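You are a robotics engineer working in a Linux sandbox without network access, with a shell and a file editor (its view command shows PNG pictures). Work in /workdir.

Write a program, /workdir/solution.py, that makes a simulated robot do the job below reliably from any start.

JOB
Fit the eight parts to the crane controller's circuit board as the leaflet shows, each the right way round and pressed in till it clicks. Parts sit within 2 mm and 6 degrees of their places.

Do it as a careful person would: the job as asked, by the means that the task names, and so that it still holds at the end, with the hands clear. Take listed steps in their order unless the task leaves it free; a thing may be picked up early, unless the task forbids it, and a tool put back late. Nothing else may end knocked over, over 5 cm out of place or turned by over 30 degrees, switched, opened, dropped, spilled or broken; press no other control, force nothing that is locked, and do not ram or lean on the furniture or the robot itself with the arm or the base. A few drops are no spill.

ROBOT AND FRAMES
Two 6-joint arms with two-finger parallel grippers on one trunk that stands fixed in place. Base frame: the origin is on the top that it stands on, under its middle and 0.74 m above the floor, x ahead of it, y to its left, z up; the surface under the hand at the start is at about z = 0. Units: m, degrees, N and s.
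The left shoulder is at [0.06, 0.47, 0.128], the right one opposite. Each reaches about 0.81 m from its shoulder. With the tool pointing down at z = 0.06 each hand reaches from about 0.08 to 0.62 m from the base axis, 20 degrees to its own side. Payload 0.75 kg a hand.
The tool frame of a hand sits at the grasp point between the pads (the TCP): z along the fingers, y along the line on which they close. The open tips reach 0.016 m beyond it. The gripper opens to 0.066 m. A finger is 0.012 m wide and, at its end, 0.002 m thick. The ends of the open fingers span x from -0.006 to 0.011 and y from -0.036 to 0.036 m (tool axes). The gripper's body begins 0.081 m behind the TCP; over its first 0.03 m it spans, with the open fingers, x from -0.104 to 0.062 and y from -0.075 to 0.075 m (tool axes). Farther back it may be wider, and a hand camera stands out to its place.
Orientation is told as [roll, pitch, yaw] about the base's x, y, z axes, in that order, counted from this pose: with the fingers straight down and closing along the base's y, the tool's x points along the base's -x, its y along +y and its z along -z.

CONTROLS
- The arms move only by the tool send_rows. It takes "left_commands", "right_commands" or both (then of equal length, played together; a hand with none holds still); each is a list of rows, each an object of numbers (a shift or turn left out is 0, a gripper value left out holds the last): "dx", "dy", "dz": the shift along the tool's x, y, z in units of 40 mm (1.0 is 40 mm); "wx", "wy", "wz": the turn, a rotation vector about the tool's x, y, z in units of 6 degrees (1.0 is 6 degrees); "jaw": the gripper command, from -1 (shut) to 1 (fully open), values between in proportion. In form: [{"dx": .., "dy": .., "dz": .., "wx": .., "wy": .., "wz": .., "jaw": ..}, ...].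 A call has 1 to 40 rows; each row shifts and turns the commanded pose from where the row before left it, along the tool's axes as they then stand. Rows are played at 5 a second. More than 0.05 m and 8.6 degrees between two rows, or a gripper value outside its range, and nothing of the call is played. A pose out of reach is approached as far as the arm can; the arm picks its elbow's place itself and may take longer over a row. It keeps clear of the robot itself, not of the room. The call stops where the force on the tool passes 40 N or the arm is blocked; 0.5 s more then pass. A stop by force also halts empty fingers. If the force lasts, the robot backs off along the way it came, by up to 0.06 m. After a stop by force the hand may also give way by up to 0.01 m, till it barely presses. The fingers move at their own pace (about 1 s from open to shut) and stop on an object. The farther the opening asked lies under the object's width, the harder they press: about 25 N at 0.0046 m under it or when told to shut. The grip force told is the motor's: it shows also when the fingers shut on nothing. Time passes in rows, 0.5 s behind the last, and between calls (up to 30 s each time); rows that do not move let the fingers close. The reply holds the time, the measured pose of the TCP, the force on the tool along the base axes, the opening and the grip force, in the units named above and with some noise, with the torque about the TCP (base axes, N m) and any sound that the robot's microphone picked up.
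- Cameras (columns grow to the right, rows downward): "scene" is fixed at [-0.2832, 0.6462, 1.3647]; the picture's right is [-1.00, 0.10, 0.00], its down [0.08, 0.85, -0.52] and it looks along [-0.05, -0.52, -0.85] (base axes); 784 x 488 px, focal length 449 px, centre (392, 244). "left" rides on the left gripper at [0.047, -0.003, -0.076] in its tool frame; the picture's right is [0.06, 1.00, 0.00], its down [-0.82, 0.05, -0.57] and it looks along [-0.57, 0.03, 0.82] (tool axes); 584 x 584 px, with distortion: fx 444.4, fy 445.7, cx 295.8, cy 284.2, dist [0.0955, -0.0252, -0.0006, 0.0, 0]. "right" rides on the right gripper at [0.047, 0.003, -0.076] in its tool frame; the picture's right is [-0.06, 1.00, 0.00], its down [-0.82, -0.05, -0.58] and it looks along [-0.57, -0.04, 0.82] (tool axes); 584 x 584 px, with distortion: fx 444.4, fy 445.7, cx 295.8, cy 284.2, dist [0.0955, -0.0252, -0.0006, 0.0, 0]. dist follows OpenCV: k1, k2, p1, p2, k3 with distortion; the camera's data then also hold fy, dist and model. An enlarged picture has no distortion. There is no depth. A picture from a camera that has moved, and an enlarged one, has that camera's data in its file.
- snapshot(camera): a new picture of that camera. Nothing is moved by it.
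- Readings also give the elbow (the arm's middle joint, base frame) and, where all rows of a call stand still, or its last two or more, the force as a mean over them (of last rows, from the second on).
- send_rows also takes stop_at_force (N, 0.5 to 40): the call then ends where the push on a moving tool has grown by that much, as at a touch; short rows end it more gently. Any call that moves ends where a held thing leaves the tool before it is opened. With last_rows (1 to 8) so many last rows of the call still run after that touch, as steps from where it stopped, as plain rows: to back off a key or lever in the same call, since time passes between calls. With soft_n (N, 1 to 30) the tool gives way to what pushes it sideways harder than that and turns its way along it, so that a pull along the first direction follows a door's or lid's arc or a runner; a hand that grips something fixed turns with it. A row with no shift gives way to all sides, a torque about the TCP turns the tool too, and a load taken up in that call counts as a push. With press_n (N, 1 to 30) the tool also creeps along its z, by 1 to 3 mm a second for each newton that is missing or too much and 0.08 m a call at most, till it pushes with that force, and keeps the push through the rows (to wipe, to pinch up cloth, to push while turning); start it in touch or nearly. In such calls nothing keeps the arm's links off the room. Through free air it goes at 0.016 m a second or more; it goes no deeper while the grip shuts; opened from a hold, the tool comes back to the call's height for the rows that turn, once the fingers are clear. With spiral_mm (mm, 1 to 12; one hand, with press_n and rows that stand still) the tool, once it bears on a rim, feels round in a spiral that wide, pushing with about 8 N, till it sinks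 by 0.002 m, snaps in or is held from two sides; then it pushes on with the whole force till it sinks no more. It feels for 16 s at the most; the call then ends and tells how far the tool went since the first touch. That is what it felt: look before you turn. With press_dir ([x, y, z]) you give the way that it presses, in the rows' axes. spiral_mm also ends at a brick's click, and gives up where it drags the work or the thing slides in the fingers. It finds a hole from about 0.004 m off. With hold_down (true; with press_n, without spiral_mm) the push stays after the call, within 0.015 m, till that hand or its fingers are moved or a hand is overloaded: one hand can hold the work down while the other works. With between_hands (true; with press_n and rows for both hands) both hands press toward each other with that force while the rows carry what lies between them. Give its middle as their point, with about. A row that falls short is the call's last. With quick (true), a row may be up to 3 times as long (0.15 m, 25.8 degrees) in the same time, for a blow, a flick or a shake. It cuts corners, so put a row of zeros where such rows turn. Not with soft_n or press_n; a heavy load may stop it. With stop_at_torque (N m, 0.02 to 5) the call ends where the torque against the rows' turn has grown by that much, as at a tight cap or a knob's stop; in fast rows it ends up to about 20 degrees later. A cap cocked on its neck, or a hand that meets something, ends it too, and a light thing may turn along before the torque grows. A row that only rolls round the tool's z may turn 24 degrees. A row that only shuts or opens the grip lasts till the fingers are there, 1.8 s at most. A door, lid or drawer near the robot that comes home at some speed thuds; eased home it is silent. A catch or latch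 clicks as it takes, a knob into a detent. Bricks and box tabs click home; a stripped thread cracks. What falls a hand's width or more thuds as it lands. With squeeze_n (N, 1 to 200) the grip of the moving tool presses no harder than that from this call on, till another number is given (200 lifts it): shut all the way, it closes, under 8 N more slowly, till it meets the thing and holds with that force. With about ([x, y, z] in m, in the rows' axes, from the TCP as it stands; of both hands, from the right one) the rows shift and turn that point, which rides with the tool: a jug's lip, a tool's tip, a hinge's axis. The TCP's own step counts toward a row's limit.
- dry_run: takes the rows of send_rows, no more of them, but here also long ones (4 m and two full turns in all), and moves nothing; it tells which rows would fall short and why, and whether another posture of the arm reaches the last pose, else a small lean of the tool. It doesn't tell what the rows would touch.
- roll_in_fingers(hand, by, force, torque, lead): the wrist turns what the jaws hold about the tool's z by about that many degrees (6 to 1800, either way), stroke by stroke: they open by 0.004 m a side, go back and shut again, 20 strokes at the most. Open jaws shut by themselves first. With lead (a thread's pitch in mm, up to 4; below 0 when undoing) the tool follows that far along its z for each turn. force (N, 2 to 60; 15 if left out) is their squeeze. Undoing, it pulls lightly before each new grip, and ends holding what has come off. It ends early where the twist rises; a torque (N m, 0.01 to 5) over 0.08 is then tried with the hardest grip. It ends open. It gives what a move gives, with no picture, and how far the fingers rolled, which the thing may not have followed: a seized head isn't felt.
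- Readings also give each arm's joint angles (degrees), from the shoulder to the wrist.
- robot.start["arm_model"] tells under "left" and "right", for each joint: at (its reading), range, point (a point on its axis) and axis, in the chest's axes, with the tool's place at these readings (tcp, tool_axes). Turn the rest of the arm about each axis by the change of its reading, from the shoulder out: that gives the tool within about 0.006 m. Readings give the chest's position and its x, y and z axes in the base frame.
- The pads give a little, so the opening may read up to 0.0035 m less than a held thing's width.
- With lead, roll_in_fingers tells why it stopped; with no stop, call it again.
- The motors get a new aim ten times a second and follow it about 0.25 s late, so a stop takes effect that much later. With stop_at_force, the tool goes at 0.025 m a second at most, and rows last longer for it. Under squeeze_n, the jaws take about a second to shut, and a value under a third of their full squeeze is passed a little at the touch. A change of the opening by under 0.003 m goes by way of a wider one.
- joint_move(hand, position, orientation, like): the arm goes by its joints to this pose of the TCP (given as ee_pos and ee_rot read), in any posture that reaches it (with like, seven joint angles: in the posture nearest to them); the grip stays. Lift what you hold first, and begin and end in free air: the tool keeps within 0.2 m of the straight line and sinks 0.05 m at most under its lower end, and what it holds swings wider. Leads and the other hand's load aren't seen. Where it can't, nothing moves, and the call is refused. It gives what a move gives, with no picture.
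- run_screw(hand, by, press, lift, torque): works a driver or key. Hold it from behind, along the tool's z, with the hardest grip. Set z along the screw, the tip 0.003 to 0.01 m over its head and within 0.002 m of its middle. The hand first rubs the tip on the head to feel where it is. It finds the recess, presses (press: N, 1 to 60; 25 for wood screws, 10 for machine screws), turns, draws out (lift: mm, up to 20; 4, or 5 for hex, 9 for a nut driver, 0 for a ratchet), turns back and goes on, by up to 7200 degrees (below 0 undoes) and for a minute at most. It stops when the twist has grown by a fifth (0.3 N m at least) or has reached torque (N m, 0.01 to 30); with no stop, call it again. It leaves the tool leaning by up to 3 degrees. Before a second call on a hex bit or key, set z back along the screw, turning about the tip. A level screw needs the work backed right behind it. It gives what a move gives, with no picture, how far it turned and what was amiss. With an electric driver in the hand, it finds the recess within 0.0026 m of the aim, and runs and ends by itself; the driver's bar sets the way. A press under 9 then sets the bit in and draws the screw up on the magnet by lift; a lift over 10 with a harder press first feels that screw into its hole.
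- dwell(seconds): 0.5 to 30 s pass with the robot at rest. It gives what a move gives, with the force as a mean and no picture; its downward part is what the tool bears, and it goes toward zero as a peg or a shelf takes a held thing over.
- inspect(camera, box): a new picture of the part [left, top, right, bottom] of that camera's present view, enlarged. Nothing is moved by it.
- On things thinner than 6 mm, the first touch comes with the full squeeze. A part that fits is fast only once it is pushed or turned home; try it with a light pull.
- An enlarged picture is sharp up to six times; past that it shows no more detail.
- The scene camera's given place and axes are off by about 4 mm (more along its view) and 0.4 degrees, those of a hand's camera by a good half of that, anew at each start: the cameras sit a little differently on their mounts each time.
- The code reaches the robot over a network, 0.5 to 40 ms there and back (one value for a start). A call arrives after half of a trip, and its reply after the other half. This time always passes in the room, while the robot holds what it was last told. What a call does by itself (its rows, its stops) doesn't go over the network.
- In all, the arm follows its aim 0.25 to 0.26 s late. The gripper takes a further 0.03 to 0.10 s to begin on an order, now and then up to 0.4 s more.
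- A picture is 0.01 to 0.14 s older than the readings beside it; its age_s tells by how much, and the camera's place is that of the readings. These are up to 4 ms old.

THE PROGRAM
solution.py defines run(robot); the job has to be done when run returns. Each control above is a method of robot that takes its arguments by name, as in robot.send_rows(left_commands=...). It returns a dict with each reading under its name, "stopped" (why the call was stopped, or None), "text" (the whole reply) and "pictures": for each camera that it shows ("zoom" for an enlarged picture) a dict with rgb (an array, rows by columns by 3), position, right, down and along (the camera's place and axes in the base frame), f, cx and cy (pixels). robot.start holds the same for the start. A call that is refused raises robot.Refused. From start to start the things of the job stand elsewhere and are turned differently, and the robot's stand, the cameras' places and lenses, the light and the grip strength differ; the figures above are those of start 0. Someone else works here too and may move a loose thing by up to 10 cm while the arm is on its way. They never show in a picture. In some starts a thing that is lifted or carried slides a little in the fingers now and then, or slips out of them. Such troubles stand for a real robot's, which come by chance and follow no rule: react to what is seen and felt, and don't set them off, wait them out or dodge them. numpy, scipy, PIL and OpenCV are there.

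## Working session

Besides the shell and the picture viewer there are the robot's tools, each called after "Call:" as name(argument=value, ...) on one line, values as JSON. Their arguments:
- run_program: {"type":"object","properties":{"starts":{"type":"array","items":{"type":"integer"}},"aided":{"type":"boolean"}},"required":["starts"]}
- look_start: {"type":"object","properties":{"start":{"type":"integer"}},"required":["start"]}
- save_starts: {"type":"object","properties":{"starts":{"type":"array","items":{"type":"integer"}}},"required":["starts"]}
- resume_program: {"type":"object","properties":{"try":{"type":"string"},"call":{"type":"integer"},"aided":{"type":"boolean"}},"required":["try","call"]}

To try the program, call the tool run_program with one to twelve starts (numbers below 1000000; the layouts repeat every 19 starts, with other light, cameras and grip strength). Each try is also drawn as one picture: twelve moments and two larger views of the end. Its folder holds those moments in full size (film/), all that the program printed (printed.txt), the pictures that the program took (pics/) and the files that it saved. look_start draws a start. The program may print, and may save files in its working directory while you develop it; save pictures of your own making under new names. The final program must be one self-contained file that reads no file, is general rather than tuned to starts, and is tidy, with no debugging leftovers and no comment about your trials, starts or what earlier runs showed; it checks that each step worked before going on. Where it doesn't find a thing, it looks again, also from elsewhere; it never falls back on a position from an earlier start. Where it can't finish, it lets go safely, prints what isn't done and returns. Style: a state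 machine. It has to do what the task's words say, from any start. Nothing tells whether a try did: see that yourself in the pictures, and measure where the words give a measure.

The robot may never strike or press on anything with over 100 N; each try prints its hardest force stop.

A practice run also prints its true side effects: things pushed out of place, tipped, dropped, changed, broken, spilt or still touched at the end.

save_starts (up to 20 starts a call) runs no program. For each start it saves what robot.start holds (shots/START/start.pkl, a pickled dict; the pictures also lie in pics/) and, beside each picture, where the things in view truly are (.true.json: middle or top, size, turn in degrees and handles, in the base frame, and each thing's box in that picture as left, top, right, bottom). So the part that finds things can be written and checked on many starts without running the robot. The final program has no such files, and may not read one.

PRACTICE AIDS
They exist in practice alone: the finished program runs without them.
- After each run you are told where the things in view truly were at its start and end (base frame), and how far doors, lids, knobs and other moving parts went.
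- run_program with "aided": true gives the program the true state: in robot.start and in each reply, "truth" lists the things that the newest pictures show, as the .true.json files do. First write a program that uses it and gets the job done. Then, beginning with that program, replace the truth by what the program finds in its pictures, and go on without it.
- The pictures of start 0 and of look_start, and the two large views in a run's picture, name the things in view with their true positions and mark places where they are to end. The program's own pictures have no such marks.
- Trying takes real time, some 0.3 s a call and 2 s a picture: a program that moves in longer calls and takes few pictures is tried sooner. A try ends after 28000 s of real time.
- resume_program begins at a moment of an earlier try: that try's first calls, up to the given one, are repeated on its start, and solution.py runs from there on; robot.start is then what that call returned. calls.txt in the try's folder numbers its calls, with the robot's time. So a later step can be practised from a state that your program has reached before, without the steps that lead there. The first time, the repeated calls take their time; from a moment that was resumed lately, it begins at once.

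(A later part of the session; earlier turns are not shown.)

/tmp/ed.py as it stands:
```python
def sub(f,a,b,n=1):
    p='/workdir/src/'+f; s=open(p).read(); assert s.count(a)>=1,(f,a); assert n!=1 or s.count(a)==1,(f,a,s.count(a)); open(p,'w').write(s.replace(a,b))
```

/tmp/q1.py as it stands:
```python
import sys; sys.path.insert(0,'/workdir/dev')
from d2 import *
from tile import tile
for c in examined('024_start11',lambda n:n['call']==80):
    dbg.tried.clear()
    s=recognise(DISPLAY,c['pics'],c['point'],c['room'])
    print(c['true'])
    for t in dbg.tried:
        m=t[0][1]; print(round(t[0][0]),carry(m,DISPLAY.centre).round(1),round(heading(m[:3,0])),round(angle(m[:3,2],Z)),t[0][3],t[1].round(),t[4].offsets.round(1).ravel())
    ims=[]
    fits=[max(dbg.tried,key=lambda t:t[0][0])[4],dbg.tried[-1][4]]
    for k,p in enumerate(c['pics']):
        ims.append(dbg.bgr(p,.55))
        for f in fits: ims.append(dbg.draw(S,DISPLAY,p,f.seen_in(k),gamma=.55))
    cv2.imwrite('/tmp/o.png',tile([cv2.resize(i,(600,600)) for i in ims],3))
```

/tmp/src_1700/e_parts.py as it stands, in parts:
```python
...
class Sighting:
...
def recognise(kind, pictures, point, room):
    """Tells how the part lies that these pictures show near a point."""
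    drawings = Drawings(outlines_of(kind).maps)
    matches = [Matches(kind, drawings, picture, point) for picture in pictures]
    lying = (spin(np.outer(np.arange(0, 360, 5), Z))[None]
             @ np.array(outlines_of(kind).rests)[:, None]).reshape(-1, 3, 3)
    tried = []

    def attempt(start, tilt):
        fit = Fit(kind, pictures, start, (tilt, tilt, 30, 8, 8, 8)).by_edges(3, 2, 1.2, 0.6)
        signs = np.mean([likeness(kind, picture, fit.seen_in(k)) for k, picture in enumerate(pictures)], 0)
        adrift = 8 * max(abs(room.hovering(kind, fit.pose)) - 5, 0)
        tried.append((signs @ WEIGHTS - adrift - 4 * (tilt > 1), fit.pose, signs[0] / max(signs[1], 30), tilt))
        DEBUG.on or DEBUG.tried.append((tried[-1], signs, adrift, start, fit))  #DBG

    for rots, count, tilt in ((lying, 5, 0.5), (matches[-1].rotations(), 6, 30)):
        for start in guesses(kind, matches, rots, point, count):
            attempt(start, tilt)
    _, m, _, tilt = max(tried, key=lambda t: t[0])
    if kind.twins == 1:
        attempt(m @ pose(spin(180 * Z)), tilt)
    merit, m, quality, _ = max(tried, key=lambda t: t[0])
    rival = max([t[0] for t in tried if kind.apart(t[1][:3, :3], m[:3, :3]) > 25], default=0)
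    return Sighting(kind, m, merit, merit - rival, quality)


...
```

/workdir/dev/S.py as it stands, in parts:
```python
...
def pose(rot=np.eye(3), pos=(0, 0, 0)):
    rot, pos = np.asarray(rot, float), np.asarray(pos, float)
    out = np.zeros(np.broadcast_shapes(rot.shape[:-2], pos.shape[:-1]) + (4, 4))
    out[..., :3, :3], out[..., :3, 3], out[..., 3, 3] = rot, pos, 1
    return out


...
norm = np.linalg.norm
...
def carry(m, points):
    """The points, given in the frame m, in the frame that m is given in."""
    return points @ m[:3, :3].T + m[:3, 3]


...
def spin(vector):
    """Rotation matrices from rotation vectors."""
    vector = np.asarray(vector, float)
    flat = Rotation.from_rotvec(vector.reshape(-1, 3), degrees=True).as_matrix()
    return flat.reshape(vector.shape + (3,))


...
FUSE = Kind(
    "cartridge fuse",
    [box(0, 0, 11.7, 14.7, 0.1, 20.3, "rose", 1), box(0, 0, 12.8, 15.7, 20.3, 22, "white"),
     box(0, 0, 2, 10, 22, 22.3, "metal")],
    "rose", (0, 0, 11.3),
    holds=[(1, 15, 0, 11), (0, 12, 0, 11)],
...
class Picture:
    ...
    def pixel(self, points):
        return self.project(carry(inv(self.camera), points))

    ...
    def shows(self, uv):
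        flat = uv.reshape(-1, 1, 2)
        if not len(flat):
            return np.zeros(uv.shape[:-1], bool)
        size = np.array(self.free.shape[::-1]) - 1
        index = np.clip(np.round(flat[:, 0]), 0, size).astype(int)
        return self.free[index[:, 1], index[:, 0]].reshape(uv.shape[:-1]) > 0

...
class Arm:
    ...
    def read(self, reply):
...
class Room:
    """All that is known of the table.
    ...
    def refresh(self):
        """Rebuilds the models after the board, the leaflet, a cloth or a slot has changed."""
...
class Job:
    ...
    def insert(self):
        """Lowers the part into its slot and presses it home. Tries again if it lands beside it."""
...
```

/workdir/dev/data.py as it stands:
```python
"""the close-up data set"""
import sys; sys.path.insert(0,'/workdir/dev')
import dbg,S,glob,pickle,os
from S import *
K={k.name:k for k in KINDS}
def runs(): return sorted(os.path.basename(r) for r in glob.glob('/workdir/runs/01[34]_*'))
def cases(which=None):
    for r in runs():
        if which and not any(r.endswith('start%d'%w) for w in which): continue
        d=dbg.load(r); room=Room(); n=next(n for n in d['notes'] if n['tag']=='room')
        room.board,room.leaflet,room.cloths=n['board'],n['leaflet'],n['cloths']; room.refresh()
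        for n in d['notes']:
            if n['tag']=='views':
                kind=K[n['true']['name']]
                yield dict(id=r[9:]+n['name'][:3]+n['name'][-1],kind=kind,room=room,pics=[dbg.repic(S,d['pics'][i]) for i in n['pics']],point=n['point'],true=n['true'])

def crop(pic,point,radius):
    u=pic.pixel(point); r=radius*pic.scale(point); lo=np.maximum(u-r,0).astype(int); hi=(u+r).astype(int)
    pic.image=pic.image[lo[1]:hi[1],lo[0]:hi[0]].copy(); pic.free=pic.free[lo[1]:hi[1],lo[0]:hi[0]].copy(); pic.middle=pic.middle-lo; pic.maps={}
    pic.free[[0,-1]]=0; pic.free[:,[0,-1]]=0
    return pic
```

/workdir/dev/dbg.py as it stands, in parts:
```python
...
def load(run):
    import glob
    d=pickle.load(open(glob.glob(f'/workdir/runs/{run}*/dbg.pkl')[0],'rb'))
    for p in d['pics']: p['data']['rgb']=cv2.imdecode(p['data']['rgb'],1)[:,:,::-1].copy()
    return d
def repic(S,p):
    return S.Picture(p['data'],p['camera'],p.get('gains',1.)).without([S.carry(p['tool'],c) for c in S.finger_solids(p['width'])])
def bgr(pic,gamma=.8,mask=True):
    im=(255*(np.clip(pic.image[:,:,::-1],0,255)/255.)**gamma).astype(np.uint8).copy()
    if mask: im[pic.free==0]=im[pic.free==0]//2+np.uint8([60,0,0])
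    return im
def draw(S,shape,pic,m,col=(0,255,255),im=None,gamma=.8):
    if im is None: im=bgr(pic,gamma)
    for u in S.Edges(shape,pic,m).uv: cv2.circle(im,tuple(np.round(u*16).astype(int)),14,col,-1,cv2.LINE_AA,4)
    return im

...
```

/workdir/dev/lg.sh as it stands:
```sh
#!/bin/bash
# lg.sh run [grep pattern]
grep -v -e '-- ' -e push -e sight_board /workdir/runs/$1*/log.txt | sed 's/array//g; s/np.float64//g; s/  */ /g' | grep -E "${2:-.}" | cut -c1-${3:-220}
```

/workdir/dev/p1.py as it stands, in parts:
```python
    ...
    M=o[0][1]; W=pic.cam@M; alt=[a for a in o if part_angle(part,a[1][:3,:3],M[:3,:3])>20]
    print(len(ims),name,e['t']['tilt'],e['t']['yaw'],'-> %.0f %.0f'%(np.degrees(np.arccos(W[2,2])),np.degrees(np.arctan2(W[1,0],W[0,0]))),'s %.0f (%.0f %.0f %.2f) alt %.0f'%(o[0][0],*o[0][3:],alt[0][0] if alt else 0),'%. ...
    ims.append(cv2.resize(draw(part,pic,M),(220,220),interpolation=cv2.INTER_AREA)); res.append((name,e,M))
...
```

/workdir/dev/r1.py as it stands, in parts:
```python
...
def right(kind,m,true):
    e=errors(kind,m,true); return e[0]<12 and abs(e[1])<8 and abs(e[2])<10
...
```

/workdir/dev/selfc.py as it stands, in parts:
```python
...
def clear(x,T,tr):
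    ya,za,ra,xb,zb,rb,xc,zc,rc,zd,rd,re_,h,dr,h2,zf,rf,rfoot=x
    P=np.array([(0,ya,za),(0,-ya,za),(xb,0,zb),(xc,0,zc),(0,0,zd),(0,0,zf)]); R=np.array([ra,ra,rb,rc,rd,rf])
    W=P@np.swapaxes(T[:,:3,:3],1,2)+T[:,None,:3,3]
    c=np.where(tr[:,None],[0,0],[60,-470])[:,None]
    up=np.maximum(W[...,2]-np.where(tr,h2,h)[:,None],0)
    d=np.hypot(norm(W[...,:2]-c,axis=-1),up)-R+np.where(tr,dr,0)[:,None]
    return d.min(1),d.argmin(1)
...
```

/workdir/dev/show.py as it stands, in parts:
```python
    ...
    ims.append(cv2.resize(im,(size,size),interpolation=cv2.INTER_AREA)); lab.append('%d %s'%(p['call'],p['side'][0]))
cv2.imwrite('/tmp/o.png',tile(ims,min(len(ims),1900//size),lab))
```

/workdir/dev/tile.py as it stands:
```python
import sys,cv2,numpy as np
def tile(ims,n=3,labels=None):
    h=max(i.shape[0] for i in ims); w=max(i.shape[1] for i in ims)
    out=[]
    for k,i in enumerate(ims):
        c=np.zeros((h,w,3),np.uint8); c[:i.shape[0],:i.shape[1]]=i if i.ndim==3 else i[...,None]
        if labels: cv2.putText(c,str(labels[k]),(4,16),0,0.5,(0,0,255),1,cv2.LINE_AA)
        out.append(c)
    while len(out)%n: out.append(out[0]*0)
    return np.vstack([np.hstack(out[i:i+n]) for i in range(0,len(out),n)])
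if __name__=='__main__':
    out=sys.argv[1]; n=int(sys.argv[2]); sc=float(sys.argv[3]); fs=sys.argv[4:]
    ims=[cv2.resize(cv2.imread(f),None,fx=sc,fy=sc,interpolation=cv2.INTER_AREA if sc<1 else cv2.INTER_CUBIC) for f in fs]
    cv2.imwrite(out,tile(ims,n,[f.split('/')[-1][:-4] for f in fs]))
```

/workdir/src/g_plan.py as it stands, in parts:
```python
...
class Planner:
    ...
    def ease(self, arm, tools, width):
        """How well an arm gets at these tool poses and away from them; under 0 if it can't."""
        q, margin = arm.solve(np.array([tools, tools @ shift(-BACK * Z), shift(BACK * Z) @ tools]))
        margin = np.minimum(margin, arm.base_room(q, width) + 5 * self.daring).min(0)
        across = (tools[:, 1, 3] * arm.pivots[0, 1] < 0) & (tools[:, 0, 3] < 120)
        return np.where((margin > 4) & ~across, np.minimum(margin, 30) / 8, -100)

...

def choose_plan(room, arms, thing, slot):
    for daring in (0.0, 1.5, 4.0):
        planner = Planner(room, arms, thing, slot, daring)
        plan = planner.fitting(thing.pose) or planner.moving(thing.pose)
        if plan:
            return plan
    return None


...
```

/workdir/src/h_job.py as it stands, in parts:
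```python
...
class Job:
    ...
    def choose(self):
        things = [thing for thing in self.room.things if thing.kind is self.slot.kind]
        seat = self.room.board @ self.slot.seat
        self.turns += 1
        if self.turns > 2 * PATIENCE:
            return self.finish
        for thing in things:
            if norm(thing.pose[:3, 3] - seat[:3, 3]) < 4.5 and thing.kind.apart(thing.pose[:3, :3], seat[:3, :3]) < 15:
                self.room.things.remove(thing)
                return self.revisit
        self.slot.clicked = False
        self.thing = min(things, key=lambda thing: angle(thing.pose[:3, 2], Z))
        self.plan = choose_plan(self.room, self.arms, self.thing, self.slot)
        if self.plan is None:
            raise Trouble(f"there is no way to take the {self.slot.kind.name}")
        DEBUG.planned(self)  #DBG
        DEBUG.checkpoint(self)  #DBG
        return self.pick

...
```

```bash
cd /workdir; cat dev/dipstat.py; python dev/dipstat.py 024 | tail -40; cat dev/t5.py
```

```text
import sys,glob,re,pickle,numpy as np
np.set_printoptions(precision=1,suppress=True,linewidth=200)
rows=[]
for run in sum([sorted(glob.glob('/workdir/runs/%s*'%a)) for a in sys.argv[1:]],[]):
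    try: d=pickle.load(open(run+'/dbg.pkl','rb'))
    except Exception as e: continue
    mv={m['call']:m for m in d['moves']}; n=0; name=''
    L=open(run+'/log.txt').read().splitlines()
    for l in L:
        c=int(l[1:].split()[0]) if re.match(r'\[\d+ ',l) else 0
        if '-- line_up' in l: n=0
        if ' plan ' in l: name=l.split(' plan ')[1][:7]
        if '-- insert' in l: c0=c
        if 'dipped' in l and c in mv:
            v=np.array(re.findall(r'\[([^\]]*)\]',l)[1].split(),float); m=mv[c]; s=m['side']
            zs=[mv[k]['r'][s+'_ee_pos'][2]*1000 for k in range(c0+1,c+1) if k in mv]
            p=np.array(m['r'][s+'_ee_pos'])*1000
            rows.append((np.hypot(p[0]-60,abs(p[1]-(470 if s=='left' else -470))),m['q'][2],n,np.hypot(*v[3:5]),v[5],c-c0,zs[0]-min(zs[:-1] or zs),run[-11:],c,name,s[0])); n+=1
rows.sort()
R=np.array([r[:7] for r in rows])
for a,b in ((0,350),(350,420),(420,470),(470,520),(520,560),(560,700)):
    k=(R[:,0]>=a)&(R[:,0]<b)
    if k.any(): print(a,b,'n',k.sum(),'first',(R[k,2]==0).sum(),'elbow',R[k,1].mean().round(),'miss med/90/max',np.percentile(R[k,3],[50,90,100]),'calls',R[k,5].mean().round(1),'sank',np.percentile(R[k,6],[50,90,100]))
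for r in rows:
    if r[3]>2.5 or r[6]>8: print(np.array(r[:7]),r[7:])
0 350 n 1 first 1 elbow 117.0 miss med/90/max [1.5 1.5 1.5] calls 7.0 sank [0.3 0.3 0.3]
350 420 n 13 first 13 elbow 105.0 miss med/90/max [0.5 1.  1.3] calls 6.2 sank [0.  0.6 1.2]
420 470 n 15 first 15 elbow 91.0 miss med/90/max [0.4 0.7 1.2] calls 6.3 sank [0.  0.1 0.6]
470 520 n 17 first 10 elbow 79.0 miss med/90/max [0.6 1.7 2.2] calls 6.2 sank [0.  0.1 0.7]
520 560 n 12 first 11 elbow 62.0 miss med/90/max [0.8 1.3 1.8] calls 6.1 sank [0.3 4.2 9.1]
[559.6  47.9   0.    0.3   1.1   7.    9.1] ('024_start18', 168, 'motor d', 'l')
"""offline planner over the full layouts: t5.py part nparts [layouts]"""
import os; os.environ['OMP_NUM_THREADS']=os.environ['OPENBLAS_NUM_THREADS']='1'
import sys; sys.path.insert(0,'/workdir/dev')
import pickle,time,dbg
from S import *
K={k.name:k for k in KINDS}; L=pickle.load(open('/workdir/dev/layouts.pkl','rb'))
class R: pass
def build(s):
    r=R(); r.start=pickle.load(open(f'/workdir/shots/{s}/start.pkl','rb')); arms=[Arm(r,h) for h in('right','left')]
    room=Room(); l=L[s]; room.board,room.leaflet,room.cloths=l['board'],l['leaflet'],l['cloths']; room.refresh()
    for name,t,m,ok in l['parts']:
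        k=K[name]
        if not ok: m=pose(spin(t['yaw']*Z)@spin(t['tilt']*X)); m[:3,3]=np.array(t['centre'])*1000-m[:3,:3]@k.centre
        th=Thing(k,None); th.settle(shift(-np.clip(room.hovering(k,m),-6,6)*Z)@m); room.things.append(th)
    return arms,room
def play(arms,room):
    out=[]
    for slot in room.slots:
        g=min((x for x in room.things if x.kind is slot.kind),key=lambda t:angle(t.pose[:3,2],Z))
        txt=slot.kind.name[:3]+'%d:'%angle(g.pose[:3,2],Z)
        for n in range(5):
            t0=time.time(); p=choose_plan(room,arms,g,slot); t0=time.time()-t0
            if t0>8: txt+='[%.0fs]'%t0
            if p is None: txt+='NONE'; break
            if p.fits: txt+=p.arm.side[0].upper(); break
            txt+='%s%d(%d>%d~%d)'%(p.arm.side[0],angle(p.resting[:3,2],Z),angle((p.start@p.grasp)[:3,2],-Z),angle((p.goal@p.grasp)[:3,2],-Z),angle(p.goal[2,:3],p.resting[2,:3])); g.settle(p.resting)
        if len(txt)>7 or 'NONE' in txt: out.append(txt)
        room.things.remove(g); slot.filled=True; room.refresh()
    return out
if __name__=='__main__':
    part,parts=int(sys.argv[1]),int(sys.argv[2])
    for s in ([int(a) for a in sys.argv[3:]] or range(19))[part::parts]:
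        t0=time.time(); print(s,' '.join(play(*build(s))),'%.0fs'%(time.time()-t0),flush=True)
```

```bash
cd /workdir; grep -h TROUBLE runs/02*/log.txt | cut -d']' -f2 | cut -c1-90 | sort | uniq -c | sort -rn; cat > dev/pickstat.py <<'E'
import sys,glob,re,pickle,numpy as np
np.set_printoptions(precision=1,suppress=True,linewidth=200)
rows=[]
for run in sum([sorted(glob.glob('/workdir/runs/%s*'%a)) for a in sys.argv[1:]],[]):
    try: d=pickle.load(open(run+'/dbg.pkl','rb'))
    except Exception as e: continue
    mv={m['call']:m for m in d['moves']}; n=0
    for l in open(run+'/log.txt').read().splitlines():
        c=int(l[1:].split()[0]) if re.match(r'\[\d+ ',l) else 0
        if '-- pick' in l: n=0
        if '] reach ' in l and c in mv:
            v=np.array(re.findall(r'\[([^\]]*)\]',l)[1].split(),float); m=mv[c]; s=m['side']
            p=np.array(m['r'][s+'_ee_pos'])*1000
            rows.append((m['q'][2],np.hypot(p[0]-60,abs(p[1]-(470 if s=='left' else -470))),n,np.linalg.norm(v),*v,run[-11:],c)); n+=1
rows.sort(); R=np.array([r[:7] for r in rows])
for a,b in ((0,40),(40,50),(50,60),(60,80),(80,100),(100,120),(120,180)):
    k=(R[:,0]>=a)&(R[:,0]<b)
    if k.any(): print(a,b,'n',k.sum(),'first',(R[k,2]==0).sum(),'reach',R[k,1].mean().round(),'miss',np.percentile(R[k,3],[50,90,100]))
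for r in rows:
    if r[3]>4 or r[0]<50: print(np.array(r[:7]),r[7:])
E
python dev/pickstat.py 020 024
```

```text
     15  TROUBLE the board is not to be seen 
      2  TROUBLE the fingers don't get round the processor module 
      1  TROUBLE the processor module doesn't go in as it is held 
      1  TROUBLE the motor driver is not where it was 
      1  TROUBLE the display module doesn't go in as it is held 
      1  TROUBLE the cartridge fuse is not where it was 
0 40 n 4 first 2 reach 584.0 miss [ 4.4  9.8 11.3]
40 50 n 16 first 8 reach 569.0 miss [ 2.9  8.5 14.7]
50 60 n 18 first 10 reach 548.0 miss [ 1.6  3.6 36.9]
60 80 n 9 first 7 reach 490.0 miss [1.5 3.2 4.5]
80 100 n 24 first 18 reach 460.0 miss [  1.4   2.9 141.1]
100 120 n 55 first 44 reach 373.0 miss [1.2 2.  2.8]
120 180 n 62 first 46 reach 268.0 miss [1.4 2.1 3.3]
[ 28.4 582.8   0.    6.3  -0.2  -0.2   6.3] ('020_start11', 87)
[ 34.9 585.8   1.    2.5   0.9  -0.9  -2.1] ('/024_start1', 322)
[ 35.7 586.    2.    2.1   1.4   0.7  -1.4] ('/024_start1', 330)
[ 37.6 582.8   0.   11.3  -2.6   0.6  11. ] ('/024_start1', 316)
[ 40.4 578.2   0.    0.8  -0.6   0.1  -0.6] ('020_start12', 271)
[ 40.8 580.3   0.    9.3  -1.2   1.3  -9.2] ('020_start12', 168)
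[ 41.1 574.4   1.   14.7   2.2  -2.7 -14.3] ('/024_start2', 141)
[ 41.3 578.5   2.    1.5  -0.6  -0.7  -1.2] ('020_start12', 180)
[ 41.5 578.8   1.    3.2  -1.6  -0.6   2.7] ('020_start12', 176)
[ 41.6 571.8   0.    4.8   1.4   0.6   4.5] ('/024_start2', 157)
[ 41.8 569.7   1.    4.3   1.5  -0.4  -4. ] ('024_start11', 401)
[ 42.1 571.2   0.    3.6   1.9   1.2   2.9] ('/024_start2', 133)
[ 42.2 571.4   1.    1.    0.4   0.7   0.6] ('/024_start2', 165)
[ 42.5 568.8   0.    3.3   0.5   0.3  -3.2] ('024_start11', 399)
[ 43.  568.2   2.    2.3   1.8   1.4  -0.3] ('024_start11', 409)
[ 44.7 573.5   0.    0.9   0.6   0.4  -0.5] ('024_start16', 150)
[ 47.4 558.1   0.    7.7   0.8   2.1  -7.4] ('024_start17', 91)
[ 47.9 556.4   1.    2.5  -0.8   1.5  -1.9] ('024_start17', 94)
[ 48.2 556.4   2.    1.8  -0.7   1.6  -0.5] ('024_start17', 96)
[ 49.7 555.3   0.    0.6  -0.1  -0.5  -0.4] ('/020_start5', 279)
[ 54.7 546.4   1.   36.9 -27.1 -25.1  -1.2] ('020_start11', 89)
[ 57.9 540.6   0.    4.5   1.   -1.1  -4.3] ('020_start15', 360)
[ 72.5 509.9   0.    4.5   0.9   0.2  -4.4] ('020_start13', 142)
[  99.3  440.9    2.   141.1  -94.8 -104.5    2.9] ('020_start11', 92)
```

```bash
cd /workdir; cp -r src /tmp/src_1800; grep -h TROUBLE runs/01[6-9]*/log.txt | cut -d']' -f2 | cut -c1-90 | sort | uniq -c | sort -rn; cat > /tmp/e1.py <<'E'
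exec(open('/tmp/ed.py').read())
sub('e_parts.py','''    _, m, _, tilt = max(tried, key=lambda t: t[0])
    if kind.twins == 1:
        attempt(m @ pose(spin(180 * Z)), tilt)
''','''    _, m, _, tilt = max(tried, key=lambda t: t[0])
    for _ in range(3 if kind.twins == 1 else 0):
        attempt(m @ pose(spin(180 * Z)), tilt)
        m = max(tried, key=lambda t: t[0])[1]
''')
sub('g_plan.py','''        return np.where((margin > 4) & ~across, np.minimum(margin, 30) / 8, -100)''','''        stretched = q[0, :, 2] < 47 - 8 * self.daring
        return np.where((margin > 4) & ~across & ~stretched, np.minimum(margin, 30) / 8, -100)''')
sub('g_plan.py','''def choose_plan(room, arms, thing, slot):
    for daring in (0.0, 1.5, 4.0):''','''def choose_plan(room, arms, thing, slot, moves):
    """Each earlier move of the part lowers the demands, so that what it was moved for gets done."""
    for daring in (min(0.4 * moves, 1.2), 1.6, 4.0):''')
sub('h_job.py','''choose_plan(self.room, self.arms, self.thing, self.slot)''','''choose_plan(self.room, self.arms, self.thing, self.slot, self.turns - 1)''')
E
python /tmp/e1.py; sed -i 's/choose_plan(room,arms,g,slot)/choose_plan(room,arms,g,slot,n)/' dev/t5.py; dev/tt.sh
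```

```text
     15  TROUBLE the board is not to be seen 
     10  TROUBLE there is no way to take the relay
      6  TROUBLE the left arm was stopped: stopped in row 3 (left hand): the force on the tool pas
      2  TROUBLE the display module is not gripped as meant
      1  TROUBLE the speed knob is not where it was
      1  TROUBLE the right arm fell short
      1  TROUBLE the motor driver is not where it was
      1  TROUBLE the motor driver is not to be seen in its slot 
      1  TROUBLE the left arm was stopped: stopped in row 9 (left hand): the held thing left the t
      1  TROUBLE the left arm was stopped: stopped in row 7 (left hand): the held thing left the t
      1  TROUBLE the left arm was stopped: stopped in row 4 (left hand): the force on the tool pas
      1  TROUBLE the left arm was stopped: stopped in row 14 (left hand): the force on the tool pa
      1  TROUBLE the left arm was stopped: stopped in row 11 (left hand): the force on the tool pa
0 dis0:r0(10>11~1)L mot0:l0(0>0~0)R mot179:l108(22>48~0)l0(48>53~5)L rel90:r0(37>53~1)R spe179:r90(22>53~15)l0(37>48~4)R 10s
1 pro179:[20s]l0(29>65~84)L car0:l0(0>0~0)R spe89:r0(14>42~32)R 24s
2 dis179:l123(0>53~2)r0(41>53~28)R mot0:l0(0>0~0)R mot0:l0(0>0~0)R 8s
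3 dis5:l0(2>5~1)L mot0:l0(0>0~0)R mot109:r108(18>18~0)r0(48>53~5)R 6s
4 pro0:l0(0>0~0)L dis0:r0(20>17~1)L 3s
5 dis0:l0(0>0~0)L 2s
6 mot0:l0(0>0~0)R rel90:r90(14>11~2)r0(60>29~0)R 5s
7 dis179:l123(0>53~2)l0(48>42~32)L mot109:l108(33>29~3)r0(33>53~20)R mot109:l108(10>11~0)l0(48>53~5)R rel0:r0(30>29~0)R ter0:r0(7>5~1)R 7s
8 dis179:l123(0>53~2)l0(56>42~25)L mot0:l0(10>11~1)L rel90:l90(6>5~1)l0(60>29~0)L 6s
9 pro0:r0(7>5~1)R dis101:r0(56>36~8)R car89:r0(29>53~5)R 3s
10 dis179:l123(15>42~0)l0(33>53~35)L mot0:l0(0>0~0)L 4s
11 car0:l0(0>0~0)R spe179:r90(30>53~9)r0(37>48~4)R 4s
12 mot0:l0(0>0~0)R mot179:l108(37>29~3)l0(48>53~5)R rel0:r0(19>17~1)R 5s
13 mot0:l0(0>0~0)R 3s
14 pro89:l0(29>53~5)L dis135:l100(1>36~1)l0(40>42~17)L mot109:l0(34>53~20)L 5s
15 pro0:l0(7>5~1)L mot109:l0(41>53~13)R car0:r0(30>29~0)R 3s
16 mot109:l108(3>0~3)l0(48>53~5)L 3s
17 pro40:l0(2>35~1)L mot0:l0(7>5~1)R mot179:l108(22>48~0)l0(33>53~20)L 12s
18 pro40:r0(2>36~1)R mot109:l108(3>0~3)l0(56>42~10)L car0:l0(0>0~0)R 5s
```

```bash
cd /workdir; dev/lg.sh 024_start1/ 2>/dev/null | head -3; grep -E "plan|seen|TROU" runs/024_start1/log.txt | sed 's/array//g; s/np.float64//g; s/  */ /g' | cut -c1-200 | head -40; python - <<'E'
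import pickle,numpy as np
L=pickle.load(open('/workdir/dev/layouts.pkl','rb'))
for n,t,m,ok in L[1]['parts']: print(n,t['centre'],t['yaw'],t['tilt'],ok)
print(L[1]['board'].round(2))
E
```

```text
[49 93s] seen [('termin', 238, 140, 0.67)] (([ 260., -199., 24.]), 52, 0, 'low 13.2') TRUE ('termin', ([ 264., -197., 25.]), 52.0, 0)
[53 102s] seen [('relay', 245, 17, 0.77), ('speed ', -31, 3, 0.23)] (([ 298., -216., 26.]), 177, 0, 'low 12.7') TRUE ('relay', ([ 301., -215., 27.]), 177.0, 0)
[55 116s] seen [('relay', 237, 21, 0.78)] (([ 299., -217., 26.]), 177, 0, 'low 12.9') TRUE ('relay', ([ 301., -215., 27.]), 177.0, 0)
[59 128s] seen [('speed ', 196, 70, 0.77)] (([334., -79., 10.]), 95, 90, 'low -0.0') TRUE ('speed ', ([337., -77., 10.]), -85.0, 90)
[63 136s] seen [('proces', 402, 147, 0.67)] (([357., -1., 7.]), -68, 180, 'low -0.7') TRUE ('proces', ([360., 0., 8.]), -68.0, 180)
[68 150s] seen [('motor ', -8, 8, 0.26), ('cartri', 267, 186, 0.88)] (([143., 112., 24.]), 74, 0, 'low 12.8') TRUE ('cartri', ([145., 114., 25.]), -106.0, 0)
[72 163s] seen [('motor ', 419, 44, 0.68)] (([152., 240., 12.]), -169, 0, 'low -0.5') TRUE ('motor ', ([154., 241., 12.]), -169.0, 0)
[76 171s] seen [('displa', 573, 34, 0.8)] (([ 32., 167., 9.]), 38, 0, 'low -0.8') TRUE ('displa', ([ 34., 169., 10.]), 38.0, 0)
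[80 181s] seen [('motor ', 419, 68, 0.76)] (([211., 211., 25.]), 122, 0, 'low 12.7') TRUE ('motor ', ([213., 213., 26.]), 122.0, 0)
[80 181s] plan processor module left down at [236. 144. 39.] rest 0 width 26 41 slant 30 66 roll 84
[102 246s] seen [('proces', 411, 244, 0.73)] (([260., 164., 21.]), -134, 0, 'low 12.9') TRUE ('proces', ([262., 166., 22.]), -134.0, 0)
[102 246s] plan processor module left fits width 26 41 slant 0 0 
[130 280s] plan display module left fits width 31 46 slant 0 0 
[161 324s] plan motor driver left fits width 14 29 slant 0 0 
[194 365s] plan motor driver left fits width 22 37 slant 0 0 
[196 371s] TROUBLE the motor driver is not where it was 
[201 378s] seen [('motor ', -143, 5, 0.16)] (([155., 210., 10.]), 56, 60, 'low -2.3') TRUE ('motor ', ([158., 340., 12.]), 178.0, 0)
[223 418s] seen [('motor ', 462, 39, 0.76)] (([157., 339., 11.]), 178, 0, 'low -0.7') TRUE ('motor ', ([158., 340., 12.]), 178.0, 0)
[223 418s] plan motor driver left fits width 14 22 slant 0 0 
[260 467s] plan relay right fits width 17 32 slant 0 0 
[288 502s] plan terminal plug right fits width 16 31 slant 0 0 
[309 528s] plan cartridge fuse right fits width 15 30 slant 0 0 
[353 587s] plan speed knob right down at [ 267. -191. 19.] rest 0 width 20 35 slant 15 42 roll 32
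[372 616s] seen [('speed ', 229, 115, 0.75)] (([ 266., -193., 21.]), -58, 0, 'low 13.3') TRUE ('speed ', ([ 269., -191., 21.]), -163.0, 0)
[372 616s] plan speed knob right fits width 20 35 slant 0 0 
relay [0.301, -0.215, 0.027] 177.0 0 True
terminal plug [0.264, -0.197, 0.025] 52.0 0 True
speed knob [0.337, -0.077, 0.01] -85.0 90 True
processor module [0.36, 0.0, 0.008] -68.0 180 True
cartridge fuse [0.145, 0.114, 0.025] -106.0 0 True
display module [0.028, 0.221, 0.01] 37.0 0 False
motor driver [0.213, 0.213, 0.026] 122.0 0 True
motor driver [0.154, 0.241, 0.012] -169.0 0 True
[[ -0.     1.     0.   185.75]
 [ -1.    -0.     0.   -36.98]
 [  0.     0.     1.    24.6 ]
 [  0.     0.     0.     1.  ]]
```

```bash
cd /workdir; cat > /tmp/e1.py <<'E'
exec(open('/tmp/ed.py').read())
sub('e_parts.py','''    for _ in range(3 if kind.twins == 1 else 0):
        attempt(m @ pose(spin(180 * Z)), tilt)
        m = max(tried, key=lambda t: t[0])[1]
''','''    for _ in range(2 if kind.twins == 1 else 0):
        attempt(m @ pose(spin(180 * Z)), tilt)
        m = tried[-1][1]
''')
E
python /tmp/e1.py; python dev/build.py lib; timeout 200 python /tmp/q1.py | tail -3; cat > dev/r3.py <<'E'
"""recognition over all examine notes of runs: r3.py pattern part parts"""
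import sys; sys.path.insert(0,'/workdir/dev')
from d2 import *
part,parts=int(sys.argv[2]),int(sys.argv[3])
for r in sorted(os.path.basename(r) for r in glob.glob('/workdir/runs/'+sys.argv[1]))[part::parts]:
    d=dbg.load(r)
    for n in d['notes']:
        if n['tag']=='examine' and len(n['pics'])==2:
            room=Room(); room.board=n['board']; room.refresh()
            T=[t for t in d['pics'][n['pics'][-1]]['truth'] or [] if t['name'] in K and t['name'] in n['kinds'] and norm(np.array(t['centre'])*1000-n['point'])<35]
            if not T: continue
            t=min(T,key=lambda t:norm(np.array(t['centre'])*1000-n['point'])); kind=K[t['name']]
            if kind.twins!=1: continue
            pics=[dbg.repic(S,d['pics'][i]) for i in n['pics']]
            s=recognise(kind,pics,n['point'],room); dbg.tried.clear()
            shown=min(p.shows(p.pixel(carry(s.pose,kind.hull))).mean() for p in pics)
            print(r,n['call'],kind.name[:5],t['tilt'],'ok' if right(kind,s.pose,t) else 'BAD','%.0f %.0f %.2f'%(s.merit,s.lead,s.quality),'shown %.2f'%shown,'off %.0f'%norm(np.array(t['centre'])*1000-n['point']),flush=True)
E
(timeout 550 python dev/r3.py '02[04]_*' 0 2 > /tmp/a0.txt 2>&1 & timeout 550 python dev/r3.py '02[04]_*' 1 2 > /tmp/a1.txt 2>&1; wait); cat /tmp/a0.txt /tmp/a1.txt > /tmp/a.txt; grep -c ok /tmp/a.txt; awk '$5!="ok" || $7<25 || $10<0.95 || $12>15' /tmp/a.txt
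```

```text
32 [281.9 189.1  26.7] 88 91 30 [ 88. 298.  21. 150. 616. 748.] [-0.6  0.4 -0.3  0.  -0.   0. ]
429 [274.8 183.1  22.9] 100 0 30 [257. 370.  55. 114. 535. 822.] [-0.  -0.1  0.   0.   0.  -0. ]
473 [274.8 183.1  22.8] -80 0 30 [278. 388.  58. 112. 524. 852.] [ 0.  -0.1  0.  -0.   0.  -0. ]
110
020_start10 49 relay 0 ok 179 13 0.70 shown 1.00 off 5
020_start10 80 motor 0 ok 392 21 0.71 shown 1.00 off 11
020_start12 47 relay 0 ok 195 9 0.70 shown 1.00 off 4
020_start12 63 proce 0 ok 514 342 0.72 shown 1.00 off 16
020_start12 76 displ 0 ok 538 14 0.75 shown 1.00 off 21
020_start12 310 relay 0 ok 240 16 0.81 shown 1.00 off 5
020_start15 57 relay 0 ok 230 16 0.78 shown 1.00 off 5
024_start1 61 relay 0 ok 260 13 0.81 shown 1.00 off 6
024_start16 53 relay 0 ok 255 18 0.79 shown 1.00 off 4
024_start16 67 displ 0 ok 552 24 0.79 shown 1.00 off 3
024_start16 78 proce 0 ok 618 299 0.77 shown 1.00 off 16
024_start18 49 relay 0 ok 208 12 0.73 shown 1.00 off 6
024_start18 65 proce 40 ok 571 328 0.77 shown 1.00 off 20
024_start18 78 displ 0 ok 557 10 0.77 shown 1.00 off 4
020_start11 57 relay 0 ok 259 13 0.81 shown 1.00 off 6
020_start13 49 relay 0 ok 189 12 0.68 shown 1.00 off 7
020_start13 108 proce 0 ok 591 312 0.75 shown 1.00 off 16
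020_start5 53 relay 0 ok 258 24 0.82 shown 1.00 off 7
020_start5 80 displ 0 ok 475 3 0.76 shown 1.00 off 6
024_start11 61 relay 0 ok 260 13 0.81 shown 1.00 off 6
024_start17 57 relay 0 ok 220 12 0.78 shown 1.00 off 6
024_start17 72 motor 0 ok 437 14 0.78 shown 1.00 off 2
024_start2 57 relay 0 ok 257 18 0.79 shown 1.00 off 4
024_start2 63 proce 0 ok 540 271 0.72 shown 1.00 off 17
```

```bash
cd /workdir; cat > dev/chkstat.py <<'E'
import sys,glob,re,numpy as np
np.set_printoptions(precision=1,suppress=True,linewidth=200)
rad=dict(proce=30,displ=23.5,motor=19.5,relay=19,termi=17.5,cartr=15,speed=12.5); top=dict(proce=15.8,displ=20,motor=24,relay=27,termi=22.5,cartr=22.3,speed=15)
R={}
for run in sum([sorted(glob.glob('/workdir/runs/%s*'%a)) for a in sys.argv[1:]],[]):
    for l in open(run+'/log.txt'):
        if '] checked' in l:
            k=l.split()[3]; v=np.array(re.findall(r'\[([^\]]*)\]',l)[1].split(),float); q=float(l.split()[4])
            if q<.45: continue
            lat=np.hypot(v[3]+np.radians(v[1])*top[k],v[4]-np.radians(v[0])*top[k]); rise=v[5]+np.radians(np.hypot(*v[:2]))*rad[k]/2
            R.setdefault(k,[]).append((lat,v[5],rise,np.hypot(*v[:2])))
            if lat>1.2 or rise>1.6: print(run[-11:],l[:140].strip(),'lat %.1f rise %.1f'%(lat,rise))
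for k,v in R.items(): print(k,len(v),np.percentile(v,[50,95],axis=0).ravel())
E
python dev/chkstat.py 020 024
```

```text
020_start10 [406 677s] checked cartr 0.52 [ 4.49  1.03  0.26 -0.46  1.08  1.  ] True ('cartri', array([ 163., -106.,   36.]), 91.0, 0) lat 0.7 rise 1.6
020_start10 [437 712s] checked cartr 0.50 [ 4.24 -0.52  0.89  0.15  0.93  1.54] True ('cartri', array([ 163., -106.,   36.]), 91.0, 0) lat 0.7 rise 2.1
020_start10 [472 761s] checked motor 0.83 [-0.02 -0.11  0.08 -0.15 -0.04  1.68] None ('motor ', array([162., -34.,  37.]), -90.0, 0) lat 0.2 rise 1.7
020_start12 [425 709s] checked motor 0.62 [-0.04 -0.61 -0.5  -0.5   0.01  1.66] None ('motor ', array([217., -85.,  37.]), -90.0, 0) lat 0.8 rise 1.8
020_start12 [425 709s] checked motor 0.83 [-0.15 -0.35  0.09 -0.24 -0.    2.79] None ('motor ', array([163., -85.,  37.]), -90.0, 0) lat 0.4 rise 2.9
020_start13 [324 526s] checked cartr 0.50 [-5.13  2.26 -0.06 -0.74 -0.28  1.99] True ('cartri', array([ 262., -105.,   37.]), -90.0, 11) lat 1.7 rise 2.7
020_start13 [340 542s] checked cartr 0.57 [-4.03  1.41 -0.99 -0.45 -0.03  2.8 ] True ('cartri', array([ 263., -105.,   38.]), -90.0, 12) lat 1.5 rise 3.4
020_start13 [364 571s] checked cartr 0.55 [-7.69  0.76 -0.37 -0.22 -0.82 -2.21] None ('cartri', array([ 263., -105.,   38.]), -90.0, 11) lat 2.2 rise -1.2
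020_start15 [130 273s] checked proce 0.75 [-3.75 -0.94 -0.01  0.11 -0.2   1.29] True ('proces', array([162., -30.,  34.]), -90.0, 4) lat 0.8 rise 2.3
/020_start5 [107 248s] checked proce 0.78 [ 1.46 -0.54 -0.08  0.05  0.21  1.56] True ('proces', array([162.,  21.,  34.]), -90.0, 1) lat 0.2 rise 2.0
/020_start5 [329 518s] checked motor 0.85 [-0.03 -0.13 -0.03 -0.15 -0.01  1.61] None ('motor ', array([163., -35.,  37.]), -90.0, 0) lat 0.2 rise 1.6
/024_start1 [406 662s] checked motor 0.83 [-0.19 -0.08  0.09 -0.13 -0.06  1.78] None ('motor ', array([162., -35.,  37.]), -90.0, 0) lat 0.2 rise 1.8
024_start18 [279 461s] checked relay 0.69 [ 3.57 -0.05  0.44 -0.41  1.47  1.33] True ('relay', array([316., -73.,  39.]), -90.0, 1) lat 0.5 rise 1.9
/024_start2 [484 727s] checked motor 0.85 [-0.11 -0.2   0.01 -0.1   0.02  1.65] None ('motor ', array([212., -86.,  37.]), -90.0, 0) lat 0.2 rise 1.7
proce 24 [0.3 0.2 0.4 0.7 0.6 1.2 1.8 1.5]
displ 22 [ 0.3 -0.6 -0.4  0.6  0.5 -0.1 -0.   1.5]
motor 47 [0.2 0.7 0.8 0.3 0.5 1.7 1.7 1.2]
relay 24 [0.5 0.8 0.8 0.5 0.7 1.3 1.4 1. ]
termi 22 [ 0.2 -0.2 -0.1  0.8  0.6  0.5  0.9  2.8]
cartr 25 [0.2 0.1 0.6 3.1 1.7 1.9 2.6 5.5]
speed 22 [0.3 0.2 0.3 1.4 0.6 0.4 0.5 2.3]
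```

```bash
cd /workdir; cat dev/cf.py; cat dev/chk.py | head -30
```

```text
"""re-runs the seat checks offline"""
import sys; sys.path.insert(0,'/workdir/dev')
import dbg,S
from S import *
K={k.name:k for k in KINDS}; D={}
for run in sys.argv[1:]:
    d=dbg.load(run)
    for n in d['notes']:
        if n['tag']=='part' and n.get('what')=='check':
            p=d['pics'][n['pic']]; pic=dbg.repic(S,p); k=K[n['kind']]; dbg.last_truth=p['truth']
            tr=dbg.true_near('',n['expected'][:3,3])
            seen=relocate(k,pic,n['expected'],(5,5,2,1,1,2)); off=step_between(n['expected'],seen.pose)
            top=norm((off[3:]+spin(off[:3])@(k.top*Z))[:2])
            if tr[3]>3 or top>1.1 or off[5]>1.5 or seen.quality<.45: print(run,n['call'],k.name[:5],'q %.2f top %.2f'%(seen.quality,top),off,tr[3])
import sys,glob,re,numpy as np
np.set_printoptions(precision=2,suppress=True,linewidth=200)
D={}
for run in sum([sorted(glob.glob('/workdir/runs/%s*'%a)) for a in sys.argv[1:]],[]):
    for l in open(run+'/log.txt'):
        m=re.search(r'checked (\w+) +([\d.]+) \[([^\]]*)\] (\w+) .*\), ([-\d.]+), (\d+)\)',l)
        if m and float(m[2])>.3: D.setdefault((m[4],m[1]),[]).append(np.r_[np.array(m[3].split(),float),int(m[6]),float(m[2])])
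top=dict(proce=15.8,displ=20,motor=24,relay=27,termi=22,cartr=22,speed=15)
for k in sorted(D):
    v=np.array(D[k]); v=v[v[:,6]<4]
    t=np.hypot(v[:,3]+np.radians(v[:,1])*top[k[1]],v[:,4]-np.radians(v[:,0])*top[k[1]])
    print(k,len(v),'tilt',np.percentile(np.hypot(v[:,0],v[:,1]),[50,90,100]),'topxy',np.percentile(t,[50,90,100]),'z',np.percentile(v[:,5],[0,50,90,100]),'true tilt max',v[:,6].max(),'q',v[:,7].min())
```

```bash
cd /workdir; cat > /tmp/q2.py <<'E'
import sys; sys.path.insert(0,'/workdir/dev')
from data import *
from tile import tile
ims=[];lab=[]
for run,calls in (('020_start10',(406,437)),('020_start13',(324,340,364)),('024_start18',None)):
    d=dbg.load(run)
    for n in d['notes']:
        if n['tag']=='part' and n.get('what')=='check' and n['kind'][0]=='c' and (calls is None or n['call'] in calls) and len(ims)<12:
            pic=dbg.repic(S,d['pics'][n['pic']]); c=carry(n['expected'],FUSE.centre)
            pic=crop(pic,c,22); k=470/pic.image.shape[0]
            pic.image=cv2.resize(pic.image,None,fx=k,fy=k,interpolation=cv2.INTER_CUBIC); pic.free=cv2.resize(pic.free,None,fx=k,fy=k,interpolation=cv2.INTER_NEAREST); pic.f*=k; pic.middle=(pic.middle+.5)*k-.5
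            ims+=[dbg.bgr(pic,.7),dbg.draw(S,FUSE,pic,n['expected'],(255,0,255),im=dbg.draw(S,FUSE,pic,n['pose'],gamma=.7))]; lab+=[run[4:]+' %d'%n['call'],'']
cv2.imwrite('/tmp/o.png',tile([cv2.resize(i,(470,470)) for i in ims],4,lab))
E
timeout 200 python /tmp/q2.py
```

```text
(no output)
```

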